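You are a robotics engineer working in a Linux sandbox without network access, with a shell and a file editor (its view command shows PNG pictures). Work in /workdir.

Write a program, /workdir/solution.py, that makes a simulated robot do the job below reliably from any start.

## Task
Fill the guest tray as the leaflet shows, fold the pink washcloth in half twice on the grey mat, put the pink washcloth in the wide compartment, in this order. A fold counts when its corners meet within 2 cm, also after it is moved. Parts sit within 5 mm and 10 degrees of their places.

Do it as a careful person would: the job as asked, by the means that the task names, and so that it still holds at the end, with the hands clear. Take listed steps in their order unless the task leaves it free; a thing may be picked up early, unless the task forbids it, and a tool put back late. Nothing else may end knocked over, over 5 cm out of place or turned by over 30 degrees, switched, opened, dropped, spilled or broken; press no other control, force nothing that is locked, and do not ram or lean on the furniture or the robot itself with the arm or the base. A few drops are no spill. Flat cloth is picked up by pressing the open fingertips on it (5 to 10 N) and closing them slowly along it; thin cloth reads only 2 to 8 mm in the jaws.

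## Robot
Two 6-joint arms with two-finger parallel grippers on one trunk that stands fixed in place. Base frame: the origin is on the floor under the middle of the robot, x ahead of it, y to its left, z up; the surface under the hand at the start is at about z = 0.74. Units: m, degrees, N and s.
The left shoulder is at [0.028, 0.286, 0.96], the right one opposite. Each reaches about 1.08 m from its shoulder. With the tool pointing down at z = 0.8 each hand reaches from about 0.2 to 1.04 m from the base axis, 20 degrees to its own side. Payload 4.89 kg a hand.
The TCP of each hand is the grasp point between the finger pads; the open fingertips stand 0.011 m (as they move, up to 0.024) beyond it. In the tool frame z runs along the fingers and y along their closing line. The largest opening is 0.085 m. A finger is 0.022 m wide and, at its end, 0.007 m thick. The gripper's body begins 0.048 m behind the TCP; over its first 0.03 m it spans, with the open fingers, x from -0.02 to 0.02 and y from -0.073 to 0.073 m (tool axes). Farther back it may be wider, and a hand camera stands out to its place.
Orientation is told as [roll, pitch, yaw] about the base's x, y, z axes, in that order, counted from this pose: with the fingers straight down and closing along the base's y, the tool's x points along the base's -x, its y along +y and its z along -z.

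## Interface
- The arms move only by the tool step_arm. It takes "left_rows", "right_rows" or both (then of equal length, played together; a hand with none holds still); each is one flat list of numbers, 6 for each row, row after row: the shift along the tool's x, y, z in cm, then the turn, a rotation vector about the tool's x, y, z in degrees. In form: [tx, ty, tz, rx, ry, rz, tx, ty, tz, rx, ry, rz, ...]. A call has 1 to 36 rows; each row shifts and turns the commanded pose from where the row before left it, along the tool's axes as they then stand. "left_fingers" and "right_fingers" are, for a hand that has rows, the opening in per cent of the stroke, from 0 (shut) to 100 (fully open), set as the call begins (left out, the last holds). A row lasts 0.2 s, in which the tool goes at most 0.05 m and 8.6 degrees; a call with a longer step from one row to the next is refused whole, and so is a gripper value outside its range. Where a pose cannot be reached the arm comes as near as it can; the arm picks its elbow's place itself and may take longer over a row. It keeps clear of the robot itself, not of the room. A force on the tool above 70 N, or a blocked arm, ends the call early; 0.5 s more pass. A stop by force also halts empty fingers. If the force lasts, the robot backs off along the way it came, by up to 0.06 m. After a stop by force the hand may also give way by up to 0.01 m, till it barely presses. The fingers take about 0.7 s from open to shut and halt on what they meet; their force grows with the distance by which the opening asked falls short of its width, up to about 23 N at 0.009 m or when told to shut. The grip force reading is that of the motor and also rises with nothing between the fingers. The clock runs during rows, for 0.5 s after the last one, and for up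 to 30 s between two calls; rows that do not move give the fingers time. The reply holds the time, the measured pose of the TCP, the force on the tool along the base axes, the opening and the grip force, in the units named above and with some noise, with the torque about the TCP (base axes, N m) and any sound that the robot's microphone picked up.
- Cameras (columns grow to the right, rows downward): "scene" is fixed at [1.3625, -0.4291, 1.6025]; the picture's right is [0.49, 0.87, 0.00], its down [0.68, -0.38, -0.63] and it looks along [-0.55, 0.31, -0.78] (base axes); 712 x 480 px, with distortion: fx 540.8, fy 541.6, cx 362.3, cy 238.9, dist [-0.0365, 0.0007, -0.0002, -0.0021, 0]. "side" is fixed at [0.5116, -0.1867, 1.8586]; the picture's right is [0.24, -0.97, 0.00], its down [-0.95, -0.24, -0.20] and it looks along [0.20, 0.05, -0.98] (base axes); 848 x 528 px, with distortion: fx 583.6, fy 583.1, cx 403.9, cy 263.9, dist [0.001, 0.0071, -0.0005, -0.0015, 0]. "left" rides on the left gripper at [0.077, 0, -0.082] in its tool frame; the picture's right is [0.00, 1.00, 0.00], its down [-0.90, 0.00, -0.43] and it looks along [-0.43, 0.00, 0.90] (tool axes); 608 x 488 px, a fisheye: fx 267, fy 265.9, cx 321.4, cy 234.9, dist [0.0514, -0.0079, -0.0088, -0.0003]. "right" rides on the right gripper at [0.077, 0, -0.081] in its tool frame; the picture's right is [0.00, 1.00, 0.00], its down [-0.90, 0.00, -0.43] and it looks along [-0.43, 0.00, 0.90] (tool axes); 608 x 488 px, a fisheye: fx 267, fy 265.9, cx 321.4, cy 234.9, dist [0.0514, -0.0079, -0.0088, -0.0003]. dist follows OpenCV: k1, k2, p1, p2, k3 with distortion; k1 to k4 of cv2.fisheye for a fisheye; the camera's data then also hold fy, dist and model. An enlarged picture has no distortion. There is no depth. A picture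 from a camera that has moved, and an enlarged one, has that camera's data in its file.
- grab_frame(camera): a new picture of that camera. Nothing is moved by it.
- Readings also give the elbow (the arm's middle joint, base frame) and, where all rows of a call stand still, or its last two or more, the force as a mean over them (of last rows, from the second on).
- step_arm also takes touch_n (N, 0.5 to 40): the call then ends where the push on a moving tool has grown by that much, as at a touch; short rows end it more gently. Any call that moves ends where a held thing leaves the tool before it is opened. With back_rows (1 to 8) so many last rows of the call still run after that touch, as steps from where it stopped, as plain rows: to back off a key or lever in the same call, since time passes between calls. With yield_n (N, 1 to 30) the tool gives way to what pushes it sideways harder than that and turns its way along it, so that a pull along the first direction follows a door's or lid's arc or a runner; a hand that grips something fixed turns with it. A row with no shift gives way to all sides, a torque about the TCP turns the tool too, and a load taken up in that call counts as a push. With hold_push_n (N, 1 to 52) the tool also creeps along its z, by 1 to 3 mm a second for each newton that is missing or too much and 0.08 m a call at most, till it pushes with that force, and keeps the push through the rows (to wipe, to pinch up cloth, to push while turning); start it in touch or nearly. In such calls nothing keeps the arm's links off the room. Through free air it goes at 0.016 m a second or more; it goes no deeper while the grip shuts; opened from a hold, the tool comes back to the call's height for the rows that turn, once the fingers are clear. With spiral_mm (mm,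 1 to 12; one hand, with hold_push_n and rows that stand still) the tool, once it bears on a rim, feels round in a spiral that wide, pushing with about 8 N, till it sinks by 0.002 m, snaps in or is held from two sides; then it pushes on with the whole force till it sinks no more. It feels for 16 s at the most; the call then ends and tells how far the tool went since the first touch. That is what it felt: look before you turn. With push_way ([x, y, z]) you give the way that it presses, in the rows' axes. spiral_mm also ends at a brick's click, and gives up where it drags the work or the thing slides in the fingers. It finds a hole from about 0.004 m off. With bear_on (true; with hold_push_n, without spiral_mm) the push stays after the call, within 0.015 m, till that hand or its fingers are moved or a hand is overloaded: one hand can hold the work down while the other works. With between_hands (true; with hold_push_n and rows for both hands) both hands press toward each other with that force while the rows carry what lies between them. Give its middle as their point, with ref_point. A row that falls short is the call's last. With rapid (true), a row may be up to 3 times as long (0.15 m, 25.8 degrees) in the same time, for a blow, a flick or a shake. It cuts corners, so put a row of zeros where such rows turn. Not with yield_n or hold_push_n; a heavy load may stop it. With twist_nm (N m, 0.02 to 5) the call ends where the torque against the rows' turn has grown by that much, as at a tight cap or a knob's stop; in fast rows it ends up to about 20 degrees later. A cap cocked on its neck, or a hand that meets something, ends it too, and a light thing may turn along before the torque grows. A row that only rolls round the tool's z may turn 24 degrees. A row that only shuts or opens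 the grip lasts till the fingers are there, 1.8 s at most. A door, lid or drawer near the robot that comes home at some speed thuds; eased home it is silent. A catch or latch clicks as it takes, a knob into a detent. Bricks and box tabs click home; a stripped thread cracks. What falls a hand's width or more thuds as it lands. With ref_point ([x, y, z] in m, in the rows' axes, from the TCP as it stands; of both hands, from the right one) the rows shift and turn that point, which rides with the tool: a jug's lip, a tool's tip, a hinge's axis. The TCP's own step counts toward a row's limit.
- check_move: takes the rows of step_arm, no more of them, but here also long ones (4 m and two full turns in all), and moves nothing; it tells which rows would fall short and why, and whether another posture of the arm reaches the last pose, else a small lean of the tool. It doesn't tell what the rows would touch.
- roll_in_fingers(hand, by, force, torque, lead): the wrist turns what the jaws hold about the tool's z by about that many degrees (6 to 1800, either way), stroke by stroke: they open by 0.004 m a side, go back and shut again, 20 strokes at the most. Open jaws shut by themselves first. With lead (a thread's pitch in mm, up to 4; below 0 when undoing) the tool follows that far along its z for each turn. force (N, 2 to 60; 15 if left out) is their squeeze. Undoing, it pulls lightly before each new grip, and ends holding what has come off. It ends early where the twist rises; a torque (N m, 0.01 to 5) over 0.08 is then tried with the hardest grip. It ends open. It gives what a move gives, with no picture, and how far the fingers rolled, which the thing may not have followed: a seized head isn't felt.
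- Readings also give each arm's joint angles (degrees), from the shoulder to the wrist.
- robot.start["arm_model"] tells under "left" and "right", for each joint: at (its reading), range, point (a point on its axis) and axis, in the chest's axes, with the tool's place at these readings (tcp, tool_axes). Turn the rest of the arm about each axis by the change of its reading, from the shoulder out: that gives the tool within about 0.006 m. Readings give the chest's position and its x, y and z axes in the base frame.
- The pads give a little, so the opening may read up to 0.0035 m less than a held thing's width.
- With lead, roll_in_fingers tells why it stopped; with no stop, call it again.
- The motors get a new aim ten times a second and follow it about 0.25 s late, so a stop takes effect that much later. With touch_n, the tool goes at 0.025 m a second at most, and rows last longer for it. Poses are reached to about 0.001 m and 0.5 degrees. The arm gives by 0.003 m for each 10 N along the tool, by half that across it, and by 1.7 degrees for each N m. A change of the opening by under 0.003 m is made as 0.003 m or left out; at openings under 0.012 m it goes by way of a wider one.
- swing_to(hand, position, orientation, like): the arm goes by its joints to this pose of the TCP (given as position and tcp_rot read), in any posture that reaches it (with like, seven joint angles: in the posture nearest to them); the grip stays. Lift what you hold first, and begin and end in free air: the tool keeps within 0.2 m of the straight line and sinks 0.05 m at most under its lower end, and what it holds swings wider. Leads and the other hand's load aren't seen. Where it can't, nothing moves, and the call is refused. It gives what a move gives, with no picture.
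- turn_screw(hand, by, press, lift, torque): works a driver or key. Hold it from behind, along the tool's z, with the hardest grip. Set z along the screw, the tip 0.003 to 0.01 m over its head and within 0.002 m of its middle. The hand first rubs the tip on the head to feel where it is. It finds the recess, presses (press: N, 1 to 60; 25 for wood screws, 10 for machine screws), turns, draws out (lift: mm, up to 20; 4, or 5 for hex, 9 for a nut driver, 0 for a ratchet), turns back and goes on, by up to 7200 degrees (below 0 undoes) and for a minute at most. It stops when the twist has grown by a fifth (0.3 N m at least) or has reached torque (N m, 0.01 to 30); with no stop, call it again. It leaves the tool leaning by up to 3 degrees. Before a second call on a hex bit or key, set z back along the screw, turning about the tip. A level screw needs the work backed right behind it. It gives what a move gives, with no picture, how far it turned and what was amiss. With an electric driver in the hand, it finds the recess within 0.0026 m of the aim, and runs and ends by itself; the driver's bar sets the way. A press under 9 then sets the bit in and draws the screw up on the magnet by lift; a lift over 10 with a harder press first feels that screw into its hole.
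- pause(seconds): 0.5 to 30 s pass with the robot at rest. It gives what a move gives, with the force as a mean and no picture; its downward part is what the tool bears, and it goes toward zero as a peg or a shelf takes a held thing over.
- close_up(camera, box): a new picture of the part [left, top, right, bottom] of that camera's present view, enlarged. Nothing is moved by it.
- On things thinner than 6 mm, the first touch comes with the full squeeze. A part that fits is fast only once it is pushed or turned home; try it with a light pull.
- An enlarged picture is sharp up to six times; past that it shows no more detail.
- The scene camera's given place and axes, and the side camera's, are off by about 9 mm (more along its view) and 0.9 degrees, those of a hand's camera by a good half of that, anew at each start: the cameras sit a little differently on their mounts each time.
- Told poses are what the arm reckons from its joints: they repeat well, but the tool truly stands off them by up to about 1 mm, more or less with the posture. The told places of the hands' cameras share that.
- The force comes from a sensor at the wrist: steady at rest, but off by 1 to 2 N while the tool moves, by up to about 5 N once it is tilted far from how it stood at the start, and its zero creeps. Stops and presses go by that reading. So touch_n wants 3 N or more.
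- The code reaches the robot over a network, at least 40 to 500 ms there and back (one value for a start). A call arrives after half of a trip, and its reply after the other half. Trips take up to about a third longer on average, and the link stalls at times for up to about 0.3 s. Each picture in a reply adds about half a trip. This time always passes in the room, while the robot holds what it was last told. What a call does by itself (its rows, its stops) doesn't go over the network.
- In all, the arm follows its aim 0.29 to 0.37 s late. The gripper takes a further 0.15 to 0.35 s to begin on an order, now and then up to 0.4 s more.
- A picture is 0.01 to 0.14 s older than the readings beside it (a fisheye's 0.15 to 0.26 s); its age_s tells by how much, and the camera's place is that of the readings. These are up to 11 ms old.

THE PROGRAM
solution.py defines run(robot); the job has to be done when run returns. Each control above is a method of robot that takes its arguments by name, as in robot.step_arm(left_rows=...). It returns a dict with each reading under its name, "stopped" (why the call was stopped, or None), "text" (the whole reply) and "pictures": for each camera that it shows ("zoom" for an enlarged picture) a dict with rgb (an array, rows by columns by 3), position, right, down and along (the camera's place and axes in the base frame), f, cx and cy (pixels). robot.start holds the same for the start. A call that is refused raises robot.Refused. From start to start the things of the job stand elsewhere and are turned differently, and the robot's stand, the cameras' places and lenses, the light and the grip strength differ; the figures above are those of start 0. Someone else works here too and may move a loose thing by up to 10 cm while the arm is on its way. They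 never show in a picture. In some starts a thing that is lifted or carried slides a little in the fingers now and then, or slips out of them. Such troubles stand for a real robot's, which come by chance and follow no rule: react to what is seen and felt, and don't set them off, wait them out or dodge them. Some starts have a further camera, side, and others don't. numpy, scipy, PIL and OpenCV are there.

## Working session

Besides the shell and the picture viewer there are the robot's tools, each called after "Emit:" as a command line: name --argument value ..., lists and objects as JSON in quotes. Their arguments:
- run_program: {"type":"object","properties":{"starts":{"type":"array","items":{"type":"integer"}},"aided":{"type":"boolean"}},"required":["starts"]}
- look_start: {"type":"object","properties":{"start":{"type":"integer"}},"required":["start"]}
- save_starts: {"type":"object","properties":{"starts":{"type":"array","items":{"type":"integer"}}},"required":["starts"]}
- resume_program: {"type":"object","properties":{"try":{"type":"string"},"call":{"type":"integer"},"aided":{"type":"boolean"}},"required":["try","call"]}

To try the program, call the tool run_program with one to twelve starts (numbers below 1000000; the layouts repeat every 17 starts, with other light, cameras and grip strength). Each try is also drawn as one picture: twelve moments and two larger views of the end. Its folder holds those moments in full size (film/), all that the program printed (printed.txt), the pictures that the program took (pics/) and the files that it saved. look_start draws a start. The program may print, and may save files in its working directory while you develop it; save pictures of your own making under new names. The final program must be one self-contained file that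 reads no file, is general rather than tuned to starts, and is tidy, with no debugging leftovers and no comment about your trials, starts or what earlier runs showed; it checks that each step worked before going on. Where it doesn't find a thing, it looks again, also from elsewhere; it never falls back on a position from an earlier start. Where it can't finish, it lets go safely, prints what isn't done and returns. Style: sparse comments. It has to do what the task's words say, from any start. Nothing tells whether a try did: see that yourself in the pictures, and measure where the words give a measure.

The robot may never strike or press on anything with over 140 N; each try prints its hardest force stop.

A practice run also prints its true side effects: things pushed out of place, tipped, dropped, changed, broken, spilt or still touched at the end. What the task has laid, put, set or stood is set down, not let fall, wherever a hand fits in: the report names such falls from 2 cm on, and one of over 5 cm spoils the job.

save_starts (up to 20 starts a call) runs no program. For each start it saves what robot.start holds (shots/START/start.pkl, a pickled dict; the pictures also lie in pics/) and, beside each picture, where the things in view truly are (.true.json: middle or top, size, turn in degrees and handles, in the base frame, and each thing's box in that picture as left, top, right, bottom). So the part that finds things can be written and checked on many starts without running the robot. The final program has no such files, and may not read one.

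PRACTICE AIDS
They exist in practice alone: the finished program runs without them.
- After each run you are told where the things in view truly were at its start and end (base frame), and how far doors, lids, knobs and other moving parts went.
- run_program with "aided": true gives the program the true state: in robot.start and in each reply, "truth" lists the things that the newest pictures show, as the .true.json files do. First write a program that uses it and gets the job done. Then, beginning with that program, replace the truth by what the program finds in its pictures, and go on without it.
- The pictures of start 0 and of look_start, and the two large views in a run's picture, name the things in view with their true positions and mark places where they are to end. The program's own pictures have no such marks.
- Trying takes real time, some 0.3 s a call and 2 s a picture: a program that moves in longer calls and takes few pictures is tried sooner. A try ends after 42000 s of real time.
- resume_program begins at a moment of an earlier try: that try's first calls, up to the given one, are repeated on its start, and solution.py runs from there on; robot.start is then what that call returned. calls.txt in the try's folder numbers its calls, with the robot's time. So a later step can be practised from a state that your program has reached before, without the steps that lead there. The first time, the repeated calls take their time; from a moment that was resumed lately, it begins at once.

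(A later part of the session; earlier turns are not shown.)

```bash
cd /workdir && cat src/a_base.py src/b_things.py src/e_rig.py
```

```text
"""Fill the guest tray as its leaflet shows, fold the washcloth twice and lay it in the tray."""
from collections import namedtuple
from functools import lru_cache

import cv2
import numpy as np
from scipy.spatial import ConvexHull
from scipy.spatial.transform import Rotation

UP = np.array([0.0, 0.0, 1.0])
TABLE_Z = 0.74


class Trouble(Exception):
    """A step that could not be done."""


class Mishap(Trouble):
    """A step went wrong, but may be tried again after a new look."""


# ---------------------------------------------------------------- geometry

def vec(*parts):
    return np.hstack(parts).astype(float)


def unit(v):
    return v / np.maximum(np.linalg.norm(v, axis=-1, keepdims=True), 1e-12)


def turn(degrees):
    return Rotation.from_rotvec(np.radians(degrees)).as_matrix()


def turn_of(matrix):
    return np.degrees(Rotation.from_matrix(matrix).as_rotvec())


def wrap(degrees, period=360.0):
    return (degrees + period / 2) % period - period / 2


def frame(position=(0, 0, 0), axes=None, yaw=0.0):
    pose = np.eye(4)
    pose[:3, :3] = turn(UP * yaw) if axes is None else axes
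    pose[:3, 3] = position
    return pose


def place_of(pose):
    return pose[:3, 3].copy()


def yaw_of(pose):
    return np.degrees(np.arctan2(pose[1, 0], pose[0, 0]))


def lean_of(pose):
    return np.degrees(np.arccos(np.clip(pose[2, 2], -1, 1)))


def shifted(pose, by):
    return frame(pose[:3, 3] + by, pose[:3, :3])


def nudged(pose, step):
    """The pose after a shift (m) and a turn (degrees) in its own axes."""
    return pose @ frame(step[:3], turn(step[3:]))


def carry(pose, points):
    return np.asarray(points) @ pose[:3, :3].T + pose[:3, 3]


def inverse(pose):
    return frame(-pose[:3, :3].T @ pose[:3, 3], pose[:3, :3].T)


def ring(radius, z, x=0.0, y=0.0, count=40):
    a = np.arange(count) * 2 * np.pi / count
    return np.column_stack([x + radius * np.cos(a), y + radius * np.sin(a), np.full(count, z)])


def oblong(length, width, z, corner=0.0, x=0.0, y=0.0):
    a = np.radians(np.add.outer([0, 90, 180, 270], np.linspace(0, 90, 5) if corner else [45]))
    side = np.array([[1, 1], [-1, 1], [-1, -1], [1, -1]])[:, None]
    xy = side * [length / 2 - corner, width / 2 - corner] + corner * np.dstack([np.cos(a), np.sin(a)])
    xy = xy.reshape(-1, 2) + [x, y]
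    return np.column_stack([xy, np.full(len(xy), z)])


def lathe(*profile):
    return np.vstack([ring(radius, z) for radius, z in profile])


def block(length, width, foot, top, corner=0.0, edge=0.0):
    layers = []
    for a in np.radians([0, 30, 60, 90]) if edge else [0.0]:
        inset, rise = edge * (1 - np.cos(a)), edge * (1 - np.sin(a))
        for z in (foot + rise, top - rise):
            layers.append(oblong(length - 2 * inset, width - 2 * inset, z, corner and max(corner - inset, 1e-4)))
    return np.vstack(layers)


def box(xs, ys, zs):
    return np.array([[x, y, z] for x in xs for y in ys for z in zs], float)


def resample(loop, spacing):
    """Evenly spaced points on a closed line, with its direction there."""
    step = np.roll(loop, -1, axis=0) - loop
    ends = np.cumsum(np.linalg.norm(step, axis=1))
    at = np.arange(spacing / 2, ends[-1], spacing)
    k = np.searchsorted(ends, at)
    way = unit(step)[k]
    return loop[k] + step[k] - way * (ends[k] - at)[:, None], way


class Solid:
    """The convex hull of some points."""

    def __init__(self, points):
        hull = ConvexHull(points)
        self.points = points[hull.vertices]
        self.planes = np.unique(hull.equations.round(6), axis=0)

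    def hides(self, points, eye, grow):
        """Which of the points have the solid between them and the eye."""
        depth = points @ self.planes[:, :3].T + self.planes[:, 3] - grow
        rate = (eye - points) @ self.planes[:, :3].T
        at = -depth / np.where(np.abs(rate) < 1e-12, 1e-12, rate)
        enter = np.where(rate < 0, at, 0).max(axis=1)
        leave = np.where(rate >= 0, at, 1).min(axis=1)
        return np.maximum(enter, 0) < np.minimum(leave, 1)


class Shape:
    """Convex parts, whose outlines show in a picture, and lines that show where they are not hidden."""

    def __init__(self, parts=(), lines=()):
        self.parts = [Solid(p) for p in parts]
        self.lines = list(lines)

    def hides(self, pose, points, eye, grow):
        back = inverse(pose)
        points, eye = carry(back, points), carry(back, eye)
        hidden = np.zeros(len(points), bool)
        for part in self.parts:
            hidden |= part.hides(points, eye, grow)
        return hidden

    def edges(self, pose, view, spacing):
        """Points on the edges that the view can show and their directions, in the shape's axes."""
        loops = list(self.lines)
        for part in self.parts:
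            pixels = view.project(carry(pose, part.points)).astype(np.float32)
            loops.append(part.points[cv2.convexHull(pixels, returnPoints=False)[:, 0]])
        points, ways = (np.vstack(a) for a in zip(*(resample(loop, spacing) for loop in loops)))
        keep = ~self.hides(pose, carry(pose, points), view.eye, -0.0003)
        return points[keep], ways[keep]


# ---------------------------------------------------------------- the things

def outside(a, b):
    """Signed distance from a corner, given those from its two sides."""
    return np.hypot(np.maximum(a, 0), np.maximum(b, 0)) + np.minimum(np.maximum(a, b), 0)


class Looks:
    """What to search a plan for: level outlines, painted places, and the turns that look different."""

    def __init__(self, outlines, paints=(), yaws=(0,), least=0.2):
        self.outlines, self.paints, self.yaws, self.least = outlines, paints, yaws, least


class Body:
    """A thing's shape and looks, and its bulk as prisms (length, width, corner, foot, top, x, y)."""

    def __init__(self, name, shape, looks, bulk):
        self.name, self.shape, self.looks = name, shape, looks
        self.bulk = [tuple(b) + (0, 0)[len(b) - 5:] for b in bulk]
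        self.height = max(b[4] for b in bulk)
        self.skin = np.vstack([
            resample(oblong(length, width, z, corner, x, y), 0.008)[0]
            for length, width, corner, foot, top, x, y in self.bulk for z in np.linspace(foot, top, 3)])

    def gaps(self, pose, points):
        local = carry(inverse(pose), points)
        gaps = np.inf
        for length, width, corner, foot, top, x, y in self.bulk:
            a = np.abs(local[..., 0] - x) - length / 2 + corner
            b = np.abs(local[..., 1] - y) - width / 2 + corner
            side = outside(a, b) - corner
            gaps = np.minimum(gaps, outside(side, np.maximum(foot - local[..., 2], local[..., 2] - top)))
        return gaps


# The fingertips' height on a part, its width there, and the yaw of the closing line unless it is round.
Hold = namedtuple("Hold", "height width across", defaults=[None])


class Part(Body):
    """A thing that goes into the tray.

    seat: its place in the tray's axes; entry: how far above that it first meets its hole.
    holds: best first.
    """

    def __init__(self, name, shape, looks, bulk, seat, entry, holds):
        super().__init__(name, shape, looks, bulk)
        self.seat, self.entry, self.holds = frame(seat), entry, [Hold(*hold) for hold in holds]
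        self.round = self.holds[0].across is None
        self.middle = UP * self.height / 2


def column(width, foot, top):
    return width, width, width / 2, foot, top


FLOOR, INSERT_TOP, RIM = 0.006, 0.020, 0.028
WELL = INSERT_TOP - FLOOR


# Lightness, redness and blueness against the table's wood, and how far each may differ.
PAINTS = {
    "white": ((0.3, -0.14, 0.22), (0.25, 0.06, 0.07)), "bristles": ((0.0, -0.1, 0.11), (0.4, 0.04, 0.05)),
    "orange": ((-0.2, 0.26, -0.32), (0.3, 0.08, 0.13)), "blue": ((-0.17, -0.38, 0.47), (0.3, 0.13, 0.12)),
    "green": ((-0.2, -0.35, -0.1), (0.3, 0.11, 0.12)), "yellow": ((-0.2, 0.03, -0.62), (0.35, 0.08, 0.2)),
    "teal": ((-0.8, -0.8, 0.22), (0.55, 0.3, 0.12)), "purple": ((0.1, 0.0, 0.5), (0.35, 0.07, 0.1)),
    "brown": ((-0.6, 0.16, 0.04), (0.35, 0.12, 0.12)), "pink": ((-0.2, 0.24, 0.12), (0.45, 0.1, 0.07))}
HALF_TURN = range(0, 180, 10)


def patch(length, width, z):
    return box(np.arange(-length / 2, length / 2 + 1e-4, 0.002), np.arange(-width / 2, width / 2 + 1e-4, 0.002), [z])


def bottle(name, paint, along):
    shape = Shape([lathe((0.014, 0), (0.015, 0.001), (0.015, 0.0237)),
                   lathe((0.0152, 0.0237), (0.0152, 0.056), (0.014, 0.059), (0.0082, 0.0678)),
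                   lathe((0.00955, 0.0683), (0.00955, 0.081), (0.0085, 0.082))],
                  [ring(0.0152, 0.0315), ring(0.0152, 0.0467)])
    looks = Looks([ring(0.0093, 0.08)], [("white", patch(0.008, 0.008, 0.08)), (paint, ring(0.012, 0.058))])
    return Part(name, shape, looks, [column(0.030, 0, 0.061), column(0.019, 0.061, 0.082)], (along, 0.070, FLOOR),
                WELL, [(0.036, 0.030), (0.044, 0.030), (0.068, 0.0186)])


BRUSH = Part("nail brush",
             Shape([block(0.080, 0.028, 0, 0.014, 0.003, 0.003),
                    np.vstack([oblong(0.069, 0.021, 0.014), oblong(0.0705, 0.0216, 0.028, 0.001)])],
                   [ring(0.0026, 0.028, x, y, 12)[1::2] for x in (-0.033, 0.033) for y in (-0.009, -0.003, 0.003, 0.009)]),
             Looks([oblong(0.080, 0.028, 0.012)],
                   [("bristles", patch(0.068, 0.016, 0.026)), ("brown", resample(oblong(0.078, 0.026, 0.006), 0.002)[0])],
                   HALF_TURN),
             [(0.080, 0.028, 0.002, 0, 0.028)], (0.079, 0.018, FLOOR), WELL, [(0.016, 0.023, 90)])
DISH = Part("soap dish",
            Shape([np.vstack([block(0.053, 0.075, 0, 0.003, 0.005, 0.001),
                              block(0.054, 0.076, 0.020, 0.022, 0.005, 0.0007)])],
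                  [oblong(0.0484, 0.0704, 0.022, 0.002)]),
            Looks([oblong(0.054, 0.076, 0.02, 0.005)], [("white", patch(0.048, 0.070, 0.02))], HALF_TURN, 0.48),
            [(0.054, 0.076, 0.005, 0, 0.022)], (0.138, -0.052, FLOOR), WELL, [(0.0155, 0.054, 0), (0.008, 0.076, 90)])
SOAP = Part("guest soap",
            Shape([block(0.042, 0.064, 0, 0.022, 0.0055, 0.0055)]),
            Looks([oblong(0.042, 0.064, 0.016, 0.005)], [("purple", patch(0.036, 0.058, 0.02))], HALF_TURN, 0.4),
            [(0.042, 0.064, 0.005, 0, 0.022)], (0.138, -0.052, FLOOR + 0.012), 0.010,
            [(0.011, 0.042, 0), (0.006, 0.064, 90)])
BALM = Part("lip balm",
            Shape([lathe((0.0083, 0), (0.0083, 0.0378)), lathe((0.0085, 0.0378), (0.0085, 0.055), (0.0075, 0.056))]),
            Looks([ring(0.0085, 0.054)],
                  [("white", patch(0.008, 0.008, 0.054)), ("yellow", patch(0.008, 0.008, 0.012))]),
            [column(0.017, 0, 0.056)], (0.151, 0.018, FLOOR), WELL, [(0.032, 0.017), (0.042, 0.017)])
CUP = Part("rinsing cup",
           Shape([lathe((0.0234, 0), (0.0244, 0.001), (0.0274, 0.0744), (0.0268, 0.075))], [ring(0.0246, 0.075)]),
           Looks([ring(0.0265, 0.074)], [("teal", ring(0.023, 0.074))], least=0.4),
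           [column(0.055, 0, 0.075)], (0.063, -0.052, FLOOR), WELL, [(0.048, 0.054), (0.058, 0.054)])
LID = Part("cup lid",
           Shape([lathe((0.021, 0), (0.021, 0.0064)),
                  lathe((0.0276, 0.0064), (0.028, 0.0068), (0.028, 0.0106), (0.0276, 0.011)),
                  lathe((0.008, 0.011), (0.008, 0.026), (0.007, 0.027))]),
           Looks([ring(0.028, 0.01)], [("white", patch(0.036, 0.036, 0.01))], least=0.55),
           [column(0.056, 0, 0.011), column(0.016, 0.011, 0.027)], (0.063, -0.052, FLOOR + 0.069), 0.006,
           [(0.013, 0.016)])
SHAMPOO = bottle("shampoo bottle", "orange", 0.053)
CONDITIONER = bottle("conditioner bottle", "blue", 0.101)
LOTION = bottle("lotion bottle", "green", 0.149)
LEAFLET_ORDER = [BRUSH, DISH, SOAP, BALM, CUP, LID, LOTION, CONDITIONER, SHAMPOO]

HOLES = [ring(0.016, INSERT_TOP, *p.seat[:2, 3]) for p in (SHAMPOO, CONDITIONER, LOTION)] + [
    ring(0.0095, INSERT_TOP, *BALM.seat[:2, 3]), ring(0.026, INSERT_TOP, *CUP.seat[:2, 3]),
    oblong(0.082, 0.030, INSERT_TOP, 0, *BRUSH.seat[:2, 3]), oblong(0.056, 0.078, INSERT_TOP, 0, *DISH.seat[:2, 3])]
INSERT_MIDDLE = vec(0.101, 0, INSERT_TOP)
COMPARTMENT_MIDDLE = vec(-0.076, 0, FLOOR)
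TRAY = Body("guest tray", Shape(lines=HOLES),
            Looks(HOLES + [oblong(0.370, 0.214, INSERT_TOP)], yaws=range(0, 360, 3)),
            [(0.370, 0.214, 0, 0, FLOOR), (0.152, 0.2, 0, 0, INSERT_TOP, 0.101, 0),
             (0.370, 0.008, 0, 0, RIM, 0, 0.103), (0.370, 0.008, 0, 0, RIM, 0, -0.103),
             (0.008, 0.214, 0, 0, RIM, 0.181, 0), (0.008, 0.214, 0, 0, RIM, -0.181, 0)])
MAT_SIDE, MAT_TOP = 0.308, 0.003
MAT = Body("grey mat", Shape([block(MAT_SIDE, MAT_SIDE, 0, MAT_TOP)]),
           Looks([oblong(MAT_SIDE, MAT_SIDE, MAT_TOP)], yaws=range(-44, 46, 2)),
           [(MAT_SIDE, MAT_SIDE, 0, 0, MAT_TOP)])


# ---------------------------------------------------------------- the robot's build

STROKE, LONGEST = 0.085, 0.810
DOWN = np.diag([-1.0, 1.0, -1.0])
SIDE = {"left": 1, "right": -1}


def other(hand):
    return "left" if hand == "right" else "right"


def shoulder(hand):
    return vec(0.06, 0.42 * SIDE[hand], 0.96)


def tool_axes(yaw=0.0, tilt=0.0):
    """Fingers down, turned by yaw, then tilted about their closing line away from the camera's side."""
    return turn(UP * yaw) @ turn([0, -tilt, 0]) @ DOWN


def posture(hand, pose):
    """Distance from shoulder to wrist and the last joint's angle, for a pose of the tool."""
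    wrist = place_of(pose) - 0.2421 * pose[:3, 2] - shoulder(hand)
    heading = np.arctan2(wrist[1], wrist[0]) + SIDE[hand] * np.arcsin(min(0.134 / np.hypot(*wrist[:2]), 1))
    across = vec(-np.sin(heading), np.cos(heading), 0)
    link = unit(np.cross(pose[:3, 2], across))
    forearm = wrist - 0.1 * link
    span = np.linalg.norm(forearm - across * (across @ forearm))
    return span, np.degrees(np.arctan2(link @ -pose[:3, 1], link @ -pose[:3, 0]))


def reachable(hand, pose, spare=0.0):
    span, roll = posture(hand, pose)
    return 0.3 < span < LONGEST - spare and abs(roll) < 168


def tip_length(opening):
    """How far the fingertips stand beyond the TCP."""
    return np.sqrt(0.0575 ** 2 - (opening / 2 - 0.0057) ** 2) - 0.033


def finger_boxes(opening):
    inner, tip = opening / 2, tip_length(opening)
    one = [((-0.011, 0.011), (inner, inner + 0.0075), (tip - 0.038, tip)),
           ((-0.008, 0.008), (inner, inner + 0.014), (tip - 0.038, tip - 0.008)),
           ((-0.0195, 0.0195), (inner, inner + 0.016), (tip - 0.056, tip - 0.038)),
           ((-0.014, 0.014), (inner, inner + 0.032), (tip - 0.060, tip - 0.042)),
           ((-0.020, 0.020), (0, max(inner + 0.032, 0.068)), (-0.095, tip - 0.060))]
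    return one + [(xs, (-ys[1], -ys[0]), zs) for xs, ys, zs in one]


WRIST_BOXES = [((-0.054, 0.04), (-0.04, 0.04), (-0.16, -0.076)), ((0.04, 0.103), (-0.016, 0.016), (-0.115, -0.075))]


@lru_cache(None)
def hand_skin(opening):
    """Points on the gripper, its wrist and its camera, in the tool's axes."""
    return np.vstack([box(*(np.linspace(a, b, 2 + int((b - a) / 0.016)) for a, b in spans))
                      for spans in finger_boxes(opening) + WRIST_BOXES])


# ---------------------------------------------------------------- moving and looking

LENS = vec(0.077, 0, -0.082)
LENS_AXES = np.array([[0, 1, 0], [-0.902, 0, -0.431], [-0.431, 0, 0.902]]).T


def lean_and_yaw(pose):
    axis = np.cross(-UP, pose[:3, 2])
    lean = unit(axis) * np.degrees(np.arctan2(np.linalg.norm(axis), -pose[2, 2]))
    return lean, yaw_of(turn(-lean) @ pose[:3, :3] @ DOWN)


def line(hand, start, end, step=0.045):
    """Poses from start to end, easing in and out, turning the way the last joint allows."""
    (lean0, yaw0), (lean1, yaw1) = lean_and_yaw(start), lean_and_yaw(end)
    roll = posture(hand, end)[1] - posture(hand, start)[1]
    swing = roll + wrap(yaw1 - yaw0 - roll)
    shift = place_of(end) - place_of(start)
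    rows = max(np.linalg.norm(shift) / step, (abs(swing) + np.linalg.norm(lean1 - lean0)) / 7.5)
    count = int(np.ceil(rows)) + 2 if rows > 0.25 else 1
    pace = np.minimum(np.minimum(np.arange(1, count + 1), np.arange(count, 0, -1)), 3)
    poses = [frame(place_of(start) + s * shift, turn(lean0 + s * (lean1 - lean0)) @ tool_axes(yaw0 + s * swing))
             for s in np.cumsum(pace) / pace.sum()]
    return [within_reach(hand, pose, spare=0) for pose in poses[:-1]] + [end]


def viewpoint(target, distance, yaw=0.0, tilt=0.0):
    """The tool's pose from which its camera has the target in sight, clear of the fingers."""
    axes = tool_axes(yaw, tilt)
    return frame(target - axes @ (LENS + distance * unit(vec(-0.3, 0, 1))), axes)


def within_reach(hand, pose, pivot=None, spare=0.004):
    """The pose, tilted away from the shoulder about the pivot as far as the arm needs."""
    pivot = place_of(pose) if pivot is None else pivot
    axis = unit(np.cross(pivot - shoulder(hand), UP))
    for tilt in np.arange(0, 45, 0.5):
        tilted = frame(pivot, turn(axis * tilt)) @ shifted(pose, -pivot)
        if posture(hand, tilted)[0] < LONGEST - spare:
            break
    return tilted


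class Rig:
    def __init__(self, robot):
        self.robot, self.now = robot, robot.start
        self.cameras = {hand: Camera() for hand in SIDE}

    def pose(self, hand):
        angles = Rotation.from_euler("xyz", self.now[hand + "_tcp_rot"], degrees=True)
        return frame(self.now[hand + "_position"], angles.as_matrix() @ DOWN)

    def opening(self, hand):
        return self.now[hand + "_opening"]

    def play(self, paths, openings=None, **options):
        """Run the hands through their poses together; gives the reason if that was cut short."""
        count = max(len(path) for path in paths.values())
        for first in range(0, count, 36):
            call = dict(options)
            for hand, path in paths.items():
                last, rows = path[first - 1 if first <= len(path) else -1] if first else self.pose(hand), []
                for k in range(first, min(first + 36, count)):
                    pose = path[min(k, len(path) - 1)]
                    step = inverse(last) @ pose
                    rows += vec(100 * place_of(step), turn_of(step[:3, :3])).round(4).tolist()
                    last = pose
                call[hand + "_rows"] = rows
                if openings and hand in openings:
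                    call[hand + "_fingers"] = float(np.clip(100 * openings[hand] / STROKE, 0, 100))
            self.now = self.robot.step_arm(**call)
            if self.now["stopped"]:
                return self.now["stopped"]
        return None

    def go(self, routes, step=0.045, openings=None, rest=1):
        """Take each hand through its waypoints and come to rest."""
        paths = {}
        for hand, route in routes.items():
            path = [self.pose(hand)]
            for pose in route:
                if np.abs(pose - path[-1]).max() > 1e-4 or len(path) == 1:
                    path += line(hand, path[-1], pose, step)
            paths[hand] = path[1:] + path[-1:] * rest
        stop = self.play(paths, openings)
        if stop:
            raise Mishap(stop)
        for hand, path in paths.items():
            if np.linalg.norm(place_of(path[-1]) - place_of(self.pose(hand))) > 0.015:
                raise Mishap(f"the {hand} hand did not get where it was sent")

    def feel(self, hand, goal, step=0.002, force=4.5):
        """Creep straight to the goal, stopping at a touch."""
        start = place_of(self.pose(hand))
        count = int(np.linalg.norm(place_of(goal) - start) / step) + 1
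        path = [frame(place, goal[:3, :3]) for place in np.linspace(start, place_of(goal), count + 1)[1:]]
        return self.play({hand: path + [goal]}, touch_n=force)

    def grip(self, openings):
        return self.play({hand: [self.pose(hand)] for hand in openings}, openings)

    def look(self, hand, around=None):
        """A picture from the hand's camera; enlarged to hold the given points, if there are any."""
        tool = self.pose(hand)
        cover = [(Shape([box(*spans) for spans in finger_boxes(self.opening(hand))]), tool)]
        if around is None:
            return View(self.robot.grab_frame(camera=hand)["pictures"][hand], self.cameras[hand], cover)
        wide = View(self.robot.start["pictures"][hand], self.cameras[hand])
        pixels = wide.project(around, nudged(tool @ frame(LENS, LENS_AXES), self.cameras[hand].mount))
        middle, half = (pixels.max(axis=0) + pixels.min(axis=0)) / 2, np.maximum(np.ptp(pixels, axis=0) / 2 + 8, 50)
        corners = np.clip([middle - half, middle + half], 0, [wide.width - 1, wide.height - 1])
        reply = self.robot.close_up(camera=hand, box=[int(c) for c in corners.ravel()])
        return View(reply["pictures"]["zoom"], self.cameras[hand], cover)
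```

```bash
cd /workdir && cat src/h_cloth.py xlib.py x2.py dbg.py f2.py mk.sh
```

```text
# ---------------------------------------------------------------- the washcloth

CLOTH_SIDE = 0.26
AHEAD, LEFT = np.eye(3)[:2]


def corner(outline, x, y):
    """The outline's farthest point toward a diagonal."""
    return outline[np.argmax(outline[:, 0] * x + outline[:, 1] * y)]


def edge(outline, at, out, half=0.011):
    """How far out the outline reaches within a finger's width of the line through a point."""
    return (outline[np.abs((outline - at) @ np.cross(UP, out)) < half] @ out).max()


class Folder:
    """Works in the mat's axes (x away from the robot, y to its left, z from the table up), later in the tray's."""

    def __init__(self, rig, table):
        self.rig, self.table = rig, table
        self.axes = self.squared(table.at[MAT], 90)

    @staticmethod
    def squared(pose, period, yaw=0):
        return frame(vec(pose[:2, 3], TABLE_Z), yaw=wrap(yaw_of(pose) + yaw, period))

    def outline(self, view, middle, half, height):
        """The outline of the largest pink patch around a point, taken to lie at that height."""
        middle = carry(self.axes, middle)[:2]
        plan = Plan([view], middle - half, middle + half, 0.001)
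        mask = cv2.morphologyEx((plan.layer(height, "pink")[:, :] > 0.5).astype(np.uint8), cv2.MORPH_OPEN, np.ones((2, 2)))
        loops = cv2.findContours(mask, cv2.RETR_EXTERNAL, cv2.CHAIN_APPROX_NONE)[0]
        if not loops or max(map(cv2.contourArea, loops)) < 600:
            raise Mishap("the washcloth is not in sight")
        columns, rows = max(loops, key=cv2.contourArea)[:, 0].T
        return carry(inverse(self.axes), plan.points(height)[rows, columns]) * [1, 1, 0]

    def survey(self, hand, middle, half, height):
        target = carry(self.axes, middle)
        pose = viewpoint(target, 0.2 + 0.8 * half, yaw_of(self.axes), 0)
        self.table.travel(hand, within_reach(hand, pose, target), -1, STROKE, rest=3)
        view = self.rig.look(hand, carry(self.axes, middle + oblong(2 * half, 2 * half, 0)))
        outline = self.outline(view, middle, half + 0.05, height)
        note_cloth("survey", self, outline, view)
        return outline

    def tool(self, hand, tip, out, lean, opening=0.0, level=False):
        """Fingertips at a point, closing along out, the outer finger lower by lean; tilted as the reach needs."""
        axes = turn(np.cross(UP, out) * lean) @ tool_axes(-90 if out[0] else 0)
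        poses = [self.axes @ frame(tip, turn(out * tilt) @ axes) @ frame(-UP * tip_length(opening))
                 for tilt in sorted(range(-24, 25), key=abs)]
        if level:
            return next((pose for pose in poses if reachable(hand, pose, 0.004)), poses[0])
        return within_reach(hand, poses[0], carry(self.axes, tip))

    def tip(self, hand):
        return carry(inverse(self.axes) @ self.rig.pose(hand), UP * tip_length(self.rig.opening(hand)))

    def pinch(self, spots, out, opening, lean, steps, thickness):
        """Press the open fingertips on the cloth's edge and close them; with steps, the inner one stays put."""
        rig = self.rig
        tools = {hand: self.tool(hand, spot, out, lean, opening, True) for hand, spot in spots.items()}
        routes = {hand: [self.table.aloft(hand, rig.pose(hand)), self.table.aloft(hand, tool), shifted(tool, UP * 0.03),
                         tool @ frame(-UP * 0.004 - UP * 0.001 * lean)] for hand, tool in tools.items()}
        rig.go(routes, openings=dict.fromkeys(spots, opening))
        rig.play({hand: [rig.pose(hand)] * 7 for hand in spots}, hold_push_n=7)
        note_cloth("press", self)
        widths = np.linspace(opening, 0.008, steps + 1)
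        for wide, narrow in zip(widths, widths[1:]):
            inward = self.axes[:3, :3] @ out * (narrow - wide) / 2
            rig.play({hand: [shifted(rig.pose(hand), inward)] * 2 for hand in spots},
                     dict.fromkeys(spots, narrow * (narrow > widths[-1])), hold_push_n=7)
        rig.play({hand: [rig.pose(hand)] * (2 if steps else 5) for hand in spots}, dict.fromkeys(spots, 0), hold_push_n=7)
        note_cloth("shut", self)
        if not all(thickness[0] < rig.opening(hand) < thickness[1] for hand in spots):
            rig.grip(dict.fromkeys(spots, opening))
            raise Mishap("the washcloth was not pinched")

    def draw(self, tips, out, waypoints, step=0.025, rest=1):
        """Carry the held edge: the waypoints are (way outward from the tips, height, lean)."""
        self.rig.go({hand: [self.tool(hand, tip + out * way + UP * height, out, lean) for way, height, lean in waypoints]
                     for hand, tip in tips.items()}, step, rest=rest)
        if any(self.rig.opening(hand) < 0.0015 for hand in tips):
            raise Mishap("the washcloth slipped out")

    def let_go(self, tips, out, opening, waypoints):
        self.rig.grip(dict.fromkeys(tips, opening))
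        note_cloth("open", self)
        self.rig.go({hand: [self.tool(hand, tip + out * way + UP * height, out, lean) for way, height, lean in waypoints]
                     for hand, tip in tips.items()}, 0.025)
        note_cloth("away", self)

    def first_fold(self):
        """Both hands draw the cloth nearer by its near corners, then lay those on the far ones."""
        rig, out, opening, inset = self.rig, -AHEAD, 0.04, 0.02
        outline = self.survey("left", UP * 0, 0.17, 0.008)
        near = {hand: corner(outline, -1, side) for hand, side in SIDE.items()}
        spots = {}
        for hand, side in SIDE.items():
            spot = near[hand] - LEFT * side * inset
            outer = min(edge(outline, spot, out) + 0.007, MAT_SIDE / 2 - 0.0035)
            spots[hand] = vec(opening / 2 - outer, spot[1], 0.006)
        flaps = {hand: spots[hand][0] + opening / 2 - near[hand][0] for hand in SIDE}
        self.pinch(spots, out, opening, 4, 0, (0.002, 0.009))
        half = np.linalg.norm(self.tip("left") - self.tip("right")) / 2
        tips = {hand: vec(-0.008, 0.008 + side * half, 0) for hand, side in SIDE.items()}
        start = np.mean([spot[0] for spot in spots.values()])
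        self.draw(tips, out, [(-0.005 - start, 0.06, 4), (0.186, 0.12, 4)], rest=3)
        note_cloth("dragged", self)
        far = {}
        for hand, side in SIDE.items():
            guess = tips[hand] + LEFT * side * inset
            view = rig.look(hand, carry(self.axes, guess + oblong(0.1, 0.1, 0.008)))
            outline = self.outline(view, guess, 0.05, 0.008)
            far[hand] = corner(outline, 1, side)
            note_cloth("far", self, far[hand][None], view)
        middle, along = (far["left"] + far["right"]) / 2 - LEFT * PRM['shift'], unit(far["left"] - far["right"])
        tips = {hand: middle + along * side * half + out * (flaps[hand] + PRM['flap1']) for hand, side in SIDE.items()}
        self.draw(tips, out, [(0.1, 0.125, 10), (0, 0.025, 20)])
        self.let_go(tips, out, opening, [(-0.014, 0.1, 20)])

    def second_fold(self):
        """The left hand draws the doubled cloth to the left, then lays its left edge on its right one."""
        rig, out, opening, depth = self.rig, LEFT, 0.045, 0.034
        outline = self.survey("left", AHEAD * -0.07, 0.16, 0.012)
        far_left = corner(outline, 1, 1)
        spot = far_left - AHEAD * 0.06
        inner = min(far_left[1] - depth, MAT_SIDE / 2 - 0.0035 - opening)
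        flap = far_left[1] - inner
        self.pinch({"left": vec(spot[0], inner + opening / 2, 0.007)}, out, opening, 8, 4, (0.005, 0.014))
        right = -edge(outline, spot, -out)
        goal = max(right + 0.01, self.room_for_hand() - MAT_SIDE / 2)
        tips = {"left": vec(spot[0], goal, 0)}
        self.draw(tips, out, [(inner - right, 0.022, 8)], 0.02)
        note_cloth("dragged", self)
        self.draw(tips, out, [(inner - right - 0.03, 0.075, 4), (0.135, 0.12, 0)], rest=3)
        view = rig.look("left", carry(self.axes, tips["left"] + oblong(0.18, 0.1, 0.02)))
        outline = self.outline(view, tips["left"] - LEFT * 0.03, 0.09, 0.02)
        far_right = corner(outline, 1, -1)
        note_cloth("right", self, far_right[None], view)
        tips = {"left": vec(far_right[0] - 0.06, far_right[1] + flap + PRM['flap2'], 0)}
        self.draw(tips, out, [(0, 0.038, 10)])
        self.let_go(tips, out, opening, [(-0.019, 0.12, 0)])

    def room_for_hand(self):
        """How far in from the mat's right side the cloth has to lie for the right hand to take it there."""
        for margin in np.arange(0.035, 0.15, 0.005):
            tool = self.tool("right", vec(-0.06, margin + 0.017 - MAT_SIDE / 2, 0.01), -LEFT, 12, 0.062, True)
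            if self.table.clearance(carry(tool, hand_skin(0.062)), MAT) > 0.015:
                break
        return margin

    def put_away(self):
        """The right hand takes the stack by its open side and lays it, toward the robot, into the compartment."""
        rig, table, out, opening, depth = self.rig, self.table, -LEFT, 0.062, 0.048
        table.look_at_tray()
        outline = self.survey("right", vec(-0.07, self.room_for_hand() - 0.085, 0), 0.11, 0.018)
        far_right = corner(outline, 1, -1)
        spot = vec(far_right[0] - 0.05, far_right[1] + 0.005 + depth - opening / 2, 0.010)
        self.pinch({"right": spot}, out, opening, 12, 4, (0.009, 0.02))
        tips = {"right": spot * [1, 1, 0]}
        compartment = self.squared(table.at[TRAY] @ frame(COMPARTMENT_MIDDLE), 180, 90)
        behind = compartment[1, 3] < table.at[TRAY][1, 3]
        height = table.safe_height() + 0.11 - TABLE_Z if behind else 0.17
        self.draw(tips, out, [(-0.045, 0.09, 8), (-0.06, height, 0)])
        note_cloth("up", self)
        self.axes, out = compartment, -AHEAD
        tips = {"right": LEFT * -0.013}
        self.draw(tips, out, [(-0.06, height, 20)], 0.03)
        self.draw(tips, out, [(-0.055, 0.12, 25), (-0.01, 0.085, 35), (0.02, 0.035, 42)], 0.02)
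        note_cloth("down", self)
        self.let_go(tips, out, 0.034, [(0.06, 0.07, 42), (0.06, 0.12, 20)])
        self.survey("right", UP * 0, 0.11, 0.02)

def xsetup(robot):
    spy=SPY[0]=Spy(robot); pics={}
    for c in ('scene','side','left'):
        r=robot.grab_frame(camera=c); spy.note(r); pics[c]=r['pictures'][c]
    pics['right']=pics['left']; spy.start=dict(robot.start); spy.start['pictures']=pics
    rig=Rig(spy); table=Table(rig); table.at={MAT:spy.tpose('grey mat'),TRAY:spy.tpose('guest tray')}
    return spy,rig,table,Folder(rig,table)
def corners(F): return carry(inverse(F.axes),SPY[0].truth['pink washcloth']['own_corners'])
def shot(F,tag,cam='scene',r=.11): SPY[0].aim(cam,np.array(SPY[0].truth['pink washcloth']['centre'])+[0,0,.01],r,tag)
def tl(F,hand,tip,yaw=0,lean=(0,0,0),w=0):
    return within_reach(hand,F.axes@frame(tip,turn(np.array(lean,float))@tool_axes(yaw))@frame(-UP*tip_length(w)),carry(F.axes,tip))
def stroke(F,hand,at,by,push):
    rig=F.rig
    rig.go({hand:[tl(F,hand,vec(at[:2],.08)),tl(F,hand,vec(at[:2],.030))]},openings={hand:0})
    rig.play({hand:[rig.pose(hand)]*5},hold_push_n=push); note_cloth('pressed',F)
    p=rig.pose(hand); n=int(np.linalg.norm(by)/.002)+1
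    rig.play({hand:[shifted(p,F.axes[:3,:3]@vec(by,0)*k/n) for k in range(1,n+1)]},hold_push_n=push); note_cloth('stroked',F)
    rig.go({hand:[shifted(rig.pose(hand),UP*.05)]}); note_cloth('lifted',F)

def run(robot):
    spy,rig,table,F=xsetup(robot); h='right'; note_cloth('start',F); out=-AHEAD
    try:
        c=corners(F); m=c.mean(0); opening=.062
        spot=vec(-.150+opening/2,m[1]+.055,.010)
        rig.go({'left':[PARKED['left']]})
        F.pinch({h:spot},out,opening,12,4,(.004,.03)); shot(F,'shut')
        tips={h:spot*[1,1,0]}
        F.draw(tips,out,[(-.045,.09,12),(-.06,.17,15)]); note_cloth('up',F); shot(F,'up')
        F.axes=F.squared(table.at[TRAY]@frame(COMPARTMENT_MIDDLE),180,90); tips={h:LEFT*-.013}
        F.draw(tips,out,[(-.06,.17,20)],.03)
        F.draw(tips,out,[(-.055,.12,25),(-.01,.085,30),(.02,.035,30)],.02); note_cloth('down',F); shot(F,'down')
        F.let_go(tips,out,.05,[(.06,.07,30),(.06,.14,20)])
    except Trouble as e: print('TROUBLE',e)
    finally: spy.save()


# ---- development harness
import pickle, time
class Spy:
    def __init__(s,robot):
        s.r=robot; s.start=robot.start; s.Refused=robot.Refused; s.log=[]; s.st=robot.start; s.truth={}; s.tag=''; s.n=0; s.t0=time.time(); s.note(robot.start)
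    def note(s,r):
        for t in r.get('truth') or []: s.truth[t['name'].replace('travel ','')]=t
    def __getattr__(s,name):
        def f(**kw):
            r=getattr(s.r,name)(**kw); s.note(r); s.n+=1
            if 't' in r: s.st=r
            if r.get('stopped'): print('   [%d] stopped:'%s.n,r['stopped'])
            for p in (r.get('pictures') or {}).values():
                s.log.append(dict(cam=kw.get('camera'),tag=s.tag,n=s.n,pic=p,st={k:v for k,v in s.st.items() if k not in('pictures','text','truth','arm_model')},truth=r.get('truth')))
            return r
        return f
    def tpose(s,name):
        t=s.truth[name]
        if 'top' in t: return frame(t['top'][:2]+[TABLE_Z],yaw=t['yaw'])
        return frame(t['centre'][:2]+[t['foot_top_z'][0]],yaw=t['yaw'])
    def aim(s,cam,pt,half,tag=''):
        c=s.cams[cam] if hasattr(s,'cams') and 'cams' in s.__dict__ else s.start['pictures'][cam]
        d=np.array(pt)-c['position']; z=d@c['along']; u=c['cx']+c['f']*(d@c['right'])/z; v=c['cy']+c['f']*(d@c['down'])/z
        w=c['f']*half/z; H,W=c['rgb'].shape[:2]; s.tag=tag
        return s.close_up(camera=cam,box=[int(x) for x in (max(0,u-w*W/H),max(0,v-w),min(W,u+w*W/H),min(H,v+w))])
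    def save(s):
        pickle.dump(s.log,open('log.pkl','wb')); print('real %.0f s, calls %d'%(time.time()-s.t0,s.n))
SPY=[None]
def note(tag,body,pose,value,extra=None):
    spy=SPY[0]; t=spy.truth.get(body.name); txt=''
    if t and isinstance(extra,View) and 'centre' in t:
        mid=carry(pose,UP*t['size'][2]/2); e=(mid-np.array(t['centre']))*1e3
        txt='err %4.1f %4.1f %4.1f'%tuple(e)
        if not getattr(body,'round',False): txt+=' yaw %.1f'%wrap(yaw_of(pose)-t['yaw'],180)
        txt+=' lean %.1f/%s z %s'%(lean_of(pose),t['tilt'],t['foot_top_z'][0])
    if isinstance(extra,View):
        l=spy.log[-1]; l['tag']+=' '+tag; l.setdefault('over',[]).append((body.name,pose)); l['mount']=extra.camera.mount.copy(); l['wood']=extra.camera.wood
    print('[%d] t%.0f %s %s %.3f %s %s'%(spy.n,spy.st['t'],body.name.split()[0 if 'bottle' in body.name else 1][:5],tag,value,txt,extra[-160:] if isinstance(extra,str) else ''))
PRM=dict(shift=.009,flap1=.002,flap2=.007)
def note_cloth(tag,F,outline=None,view=None):
    spy=SPY[0]; t=spy.truth.get('pink washcloth'); txt=''; st=spy.st
    if t:
        c=np.array(t['own_corners']); c=carry(inverse(F.axes),c); d=np.linalg.norm(c[:,None,:2]-c[None,:,:2],axis=2).max()
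        txt=' '.join('(%d %d %d)'%tuple(x) for x in (c*1000).round())+' top %d'%((t['top_z']-.74)*1e3)+(' SPREAD %d'%(d*1e3) if d<.1 else '')
    if outline is not None:
        txt+=' est '+' '.join('(%d %d)'%tuple((p*1e3).round()[:2]) for p in (outline if len(outline)==1 else [corner(outline,*k) for k in ((-1,1),(-1,-1),(1,-1),(1,1))]))
        l=spy.log[-1]; l['tag']+=' '+tag; l['outline']=outline; l['axes']=F.axes; l['mount']=view.camera.mount.copy(); l['wood']=view.camera.wood
    else:
        for h in SIDE:
            p=F.tip(h)
            if p[2]<.26: txt+=' %s(%d %d %d) w%.1f F%s'%(h[0],*(p*1e3).round(),st[h+'_opening']*1e3,np.round(st[h+'_wrist_force']).astype(int).tolist())
        if tag in SHOTS and t: spy.aim('scene',np.array(t['centre'])+[0,0,.01],.12,tag)
    print('[%d] t%.0f %s %s'%(spy.n,st['t'],tag,txt))
SHOTS=('away',)
def snap(table,tag):
    spy=SPY[0]
    s=dict(n=spy.n,cams={h:(c.mount.tolist(),[float(x) for x in c.wood]) for h,c in table.rig.cameras.items()},at={b.name:p.tolist() for b,p in table.at.items()},seated=[b.name for b in table.seated],trodden=[t[::9].tolist() for t in table.trodden])
    open('state_%s.py'%tag,'w').write('\nSTATE=%r\n'%s); print('STATE',tag,'call',spy.n)
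def restore(robot):
    spy=SPY[0]=Spy(robot); pics={}
    for c in ('scene','left','right'):
        r=robot.grab_frame(camera=c); spy.note(r); pics[c]=r['pictures'][c]
    spy.n=STATE['n']+3; spy.start=dict(robot.start); spy.start['pictures']=pics
    rig=Rig(spy); table=Table(rig); by={b.name:b for b in [TRAY,MAT]+LEAFLET_ORDER}
    for h,(m,w) in STATE['cams'].items(): rig.cameras[h].mount[:]=m; rig.cameras[h].wood=np.array(w,np.float32)
    table.at={by[n]:np.array(p) for n,p in STATE['at'].items()}; table.seated=[by[n] for n in STATE['seated']]; table.trodden=[np.array(t) for t in STATE['trodden']]
    return spy,rig,table

def run(robot):
    spy=SPY[0]=Spy(robot); rig=Rig(spy); table=Table(rig)
    try:
        table.survey(); print('survey',spy.n,spy.st['t'],[b.name for b in LEAFLET_ORDER if b not in table.at], 'mat err',((table.at[MAT]-spy.tpose('grey mat'))[:2,3]*1e3).round(1)); snap(table,'survey')
        Filler(rig,table).fill(); snap(table,'filled')
        F=Folder(rig,table); F.first_fold(); snap(table,'fold1'); F.second_fold(); snap(table,'fold2'); F.put_away()
    except Trouble as e: print('TROUBLE',e)
    finally: spy.save()
#!/bin/bash
# mk.sh extra.py... : sources + harness + experiment
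cat src/[a-x]_*.py dbg.py "$@" > solution.py; python3 -c "compile(open('solution.py').read(),'s','exec')"
```

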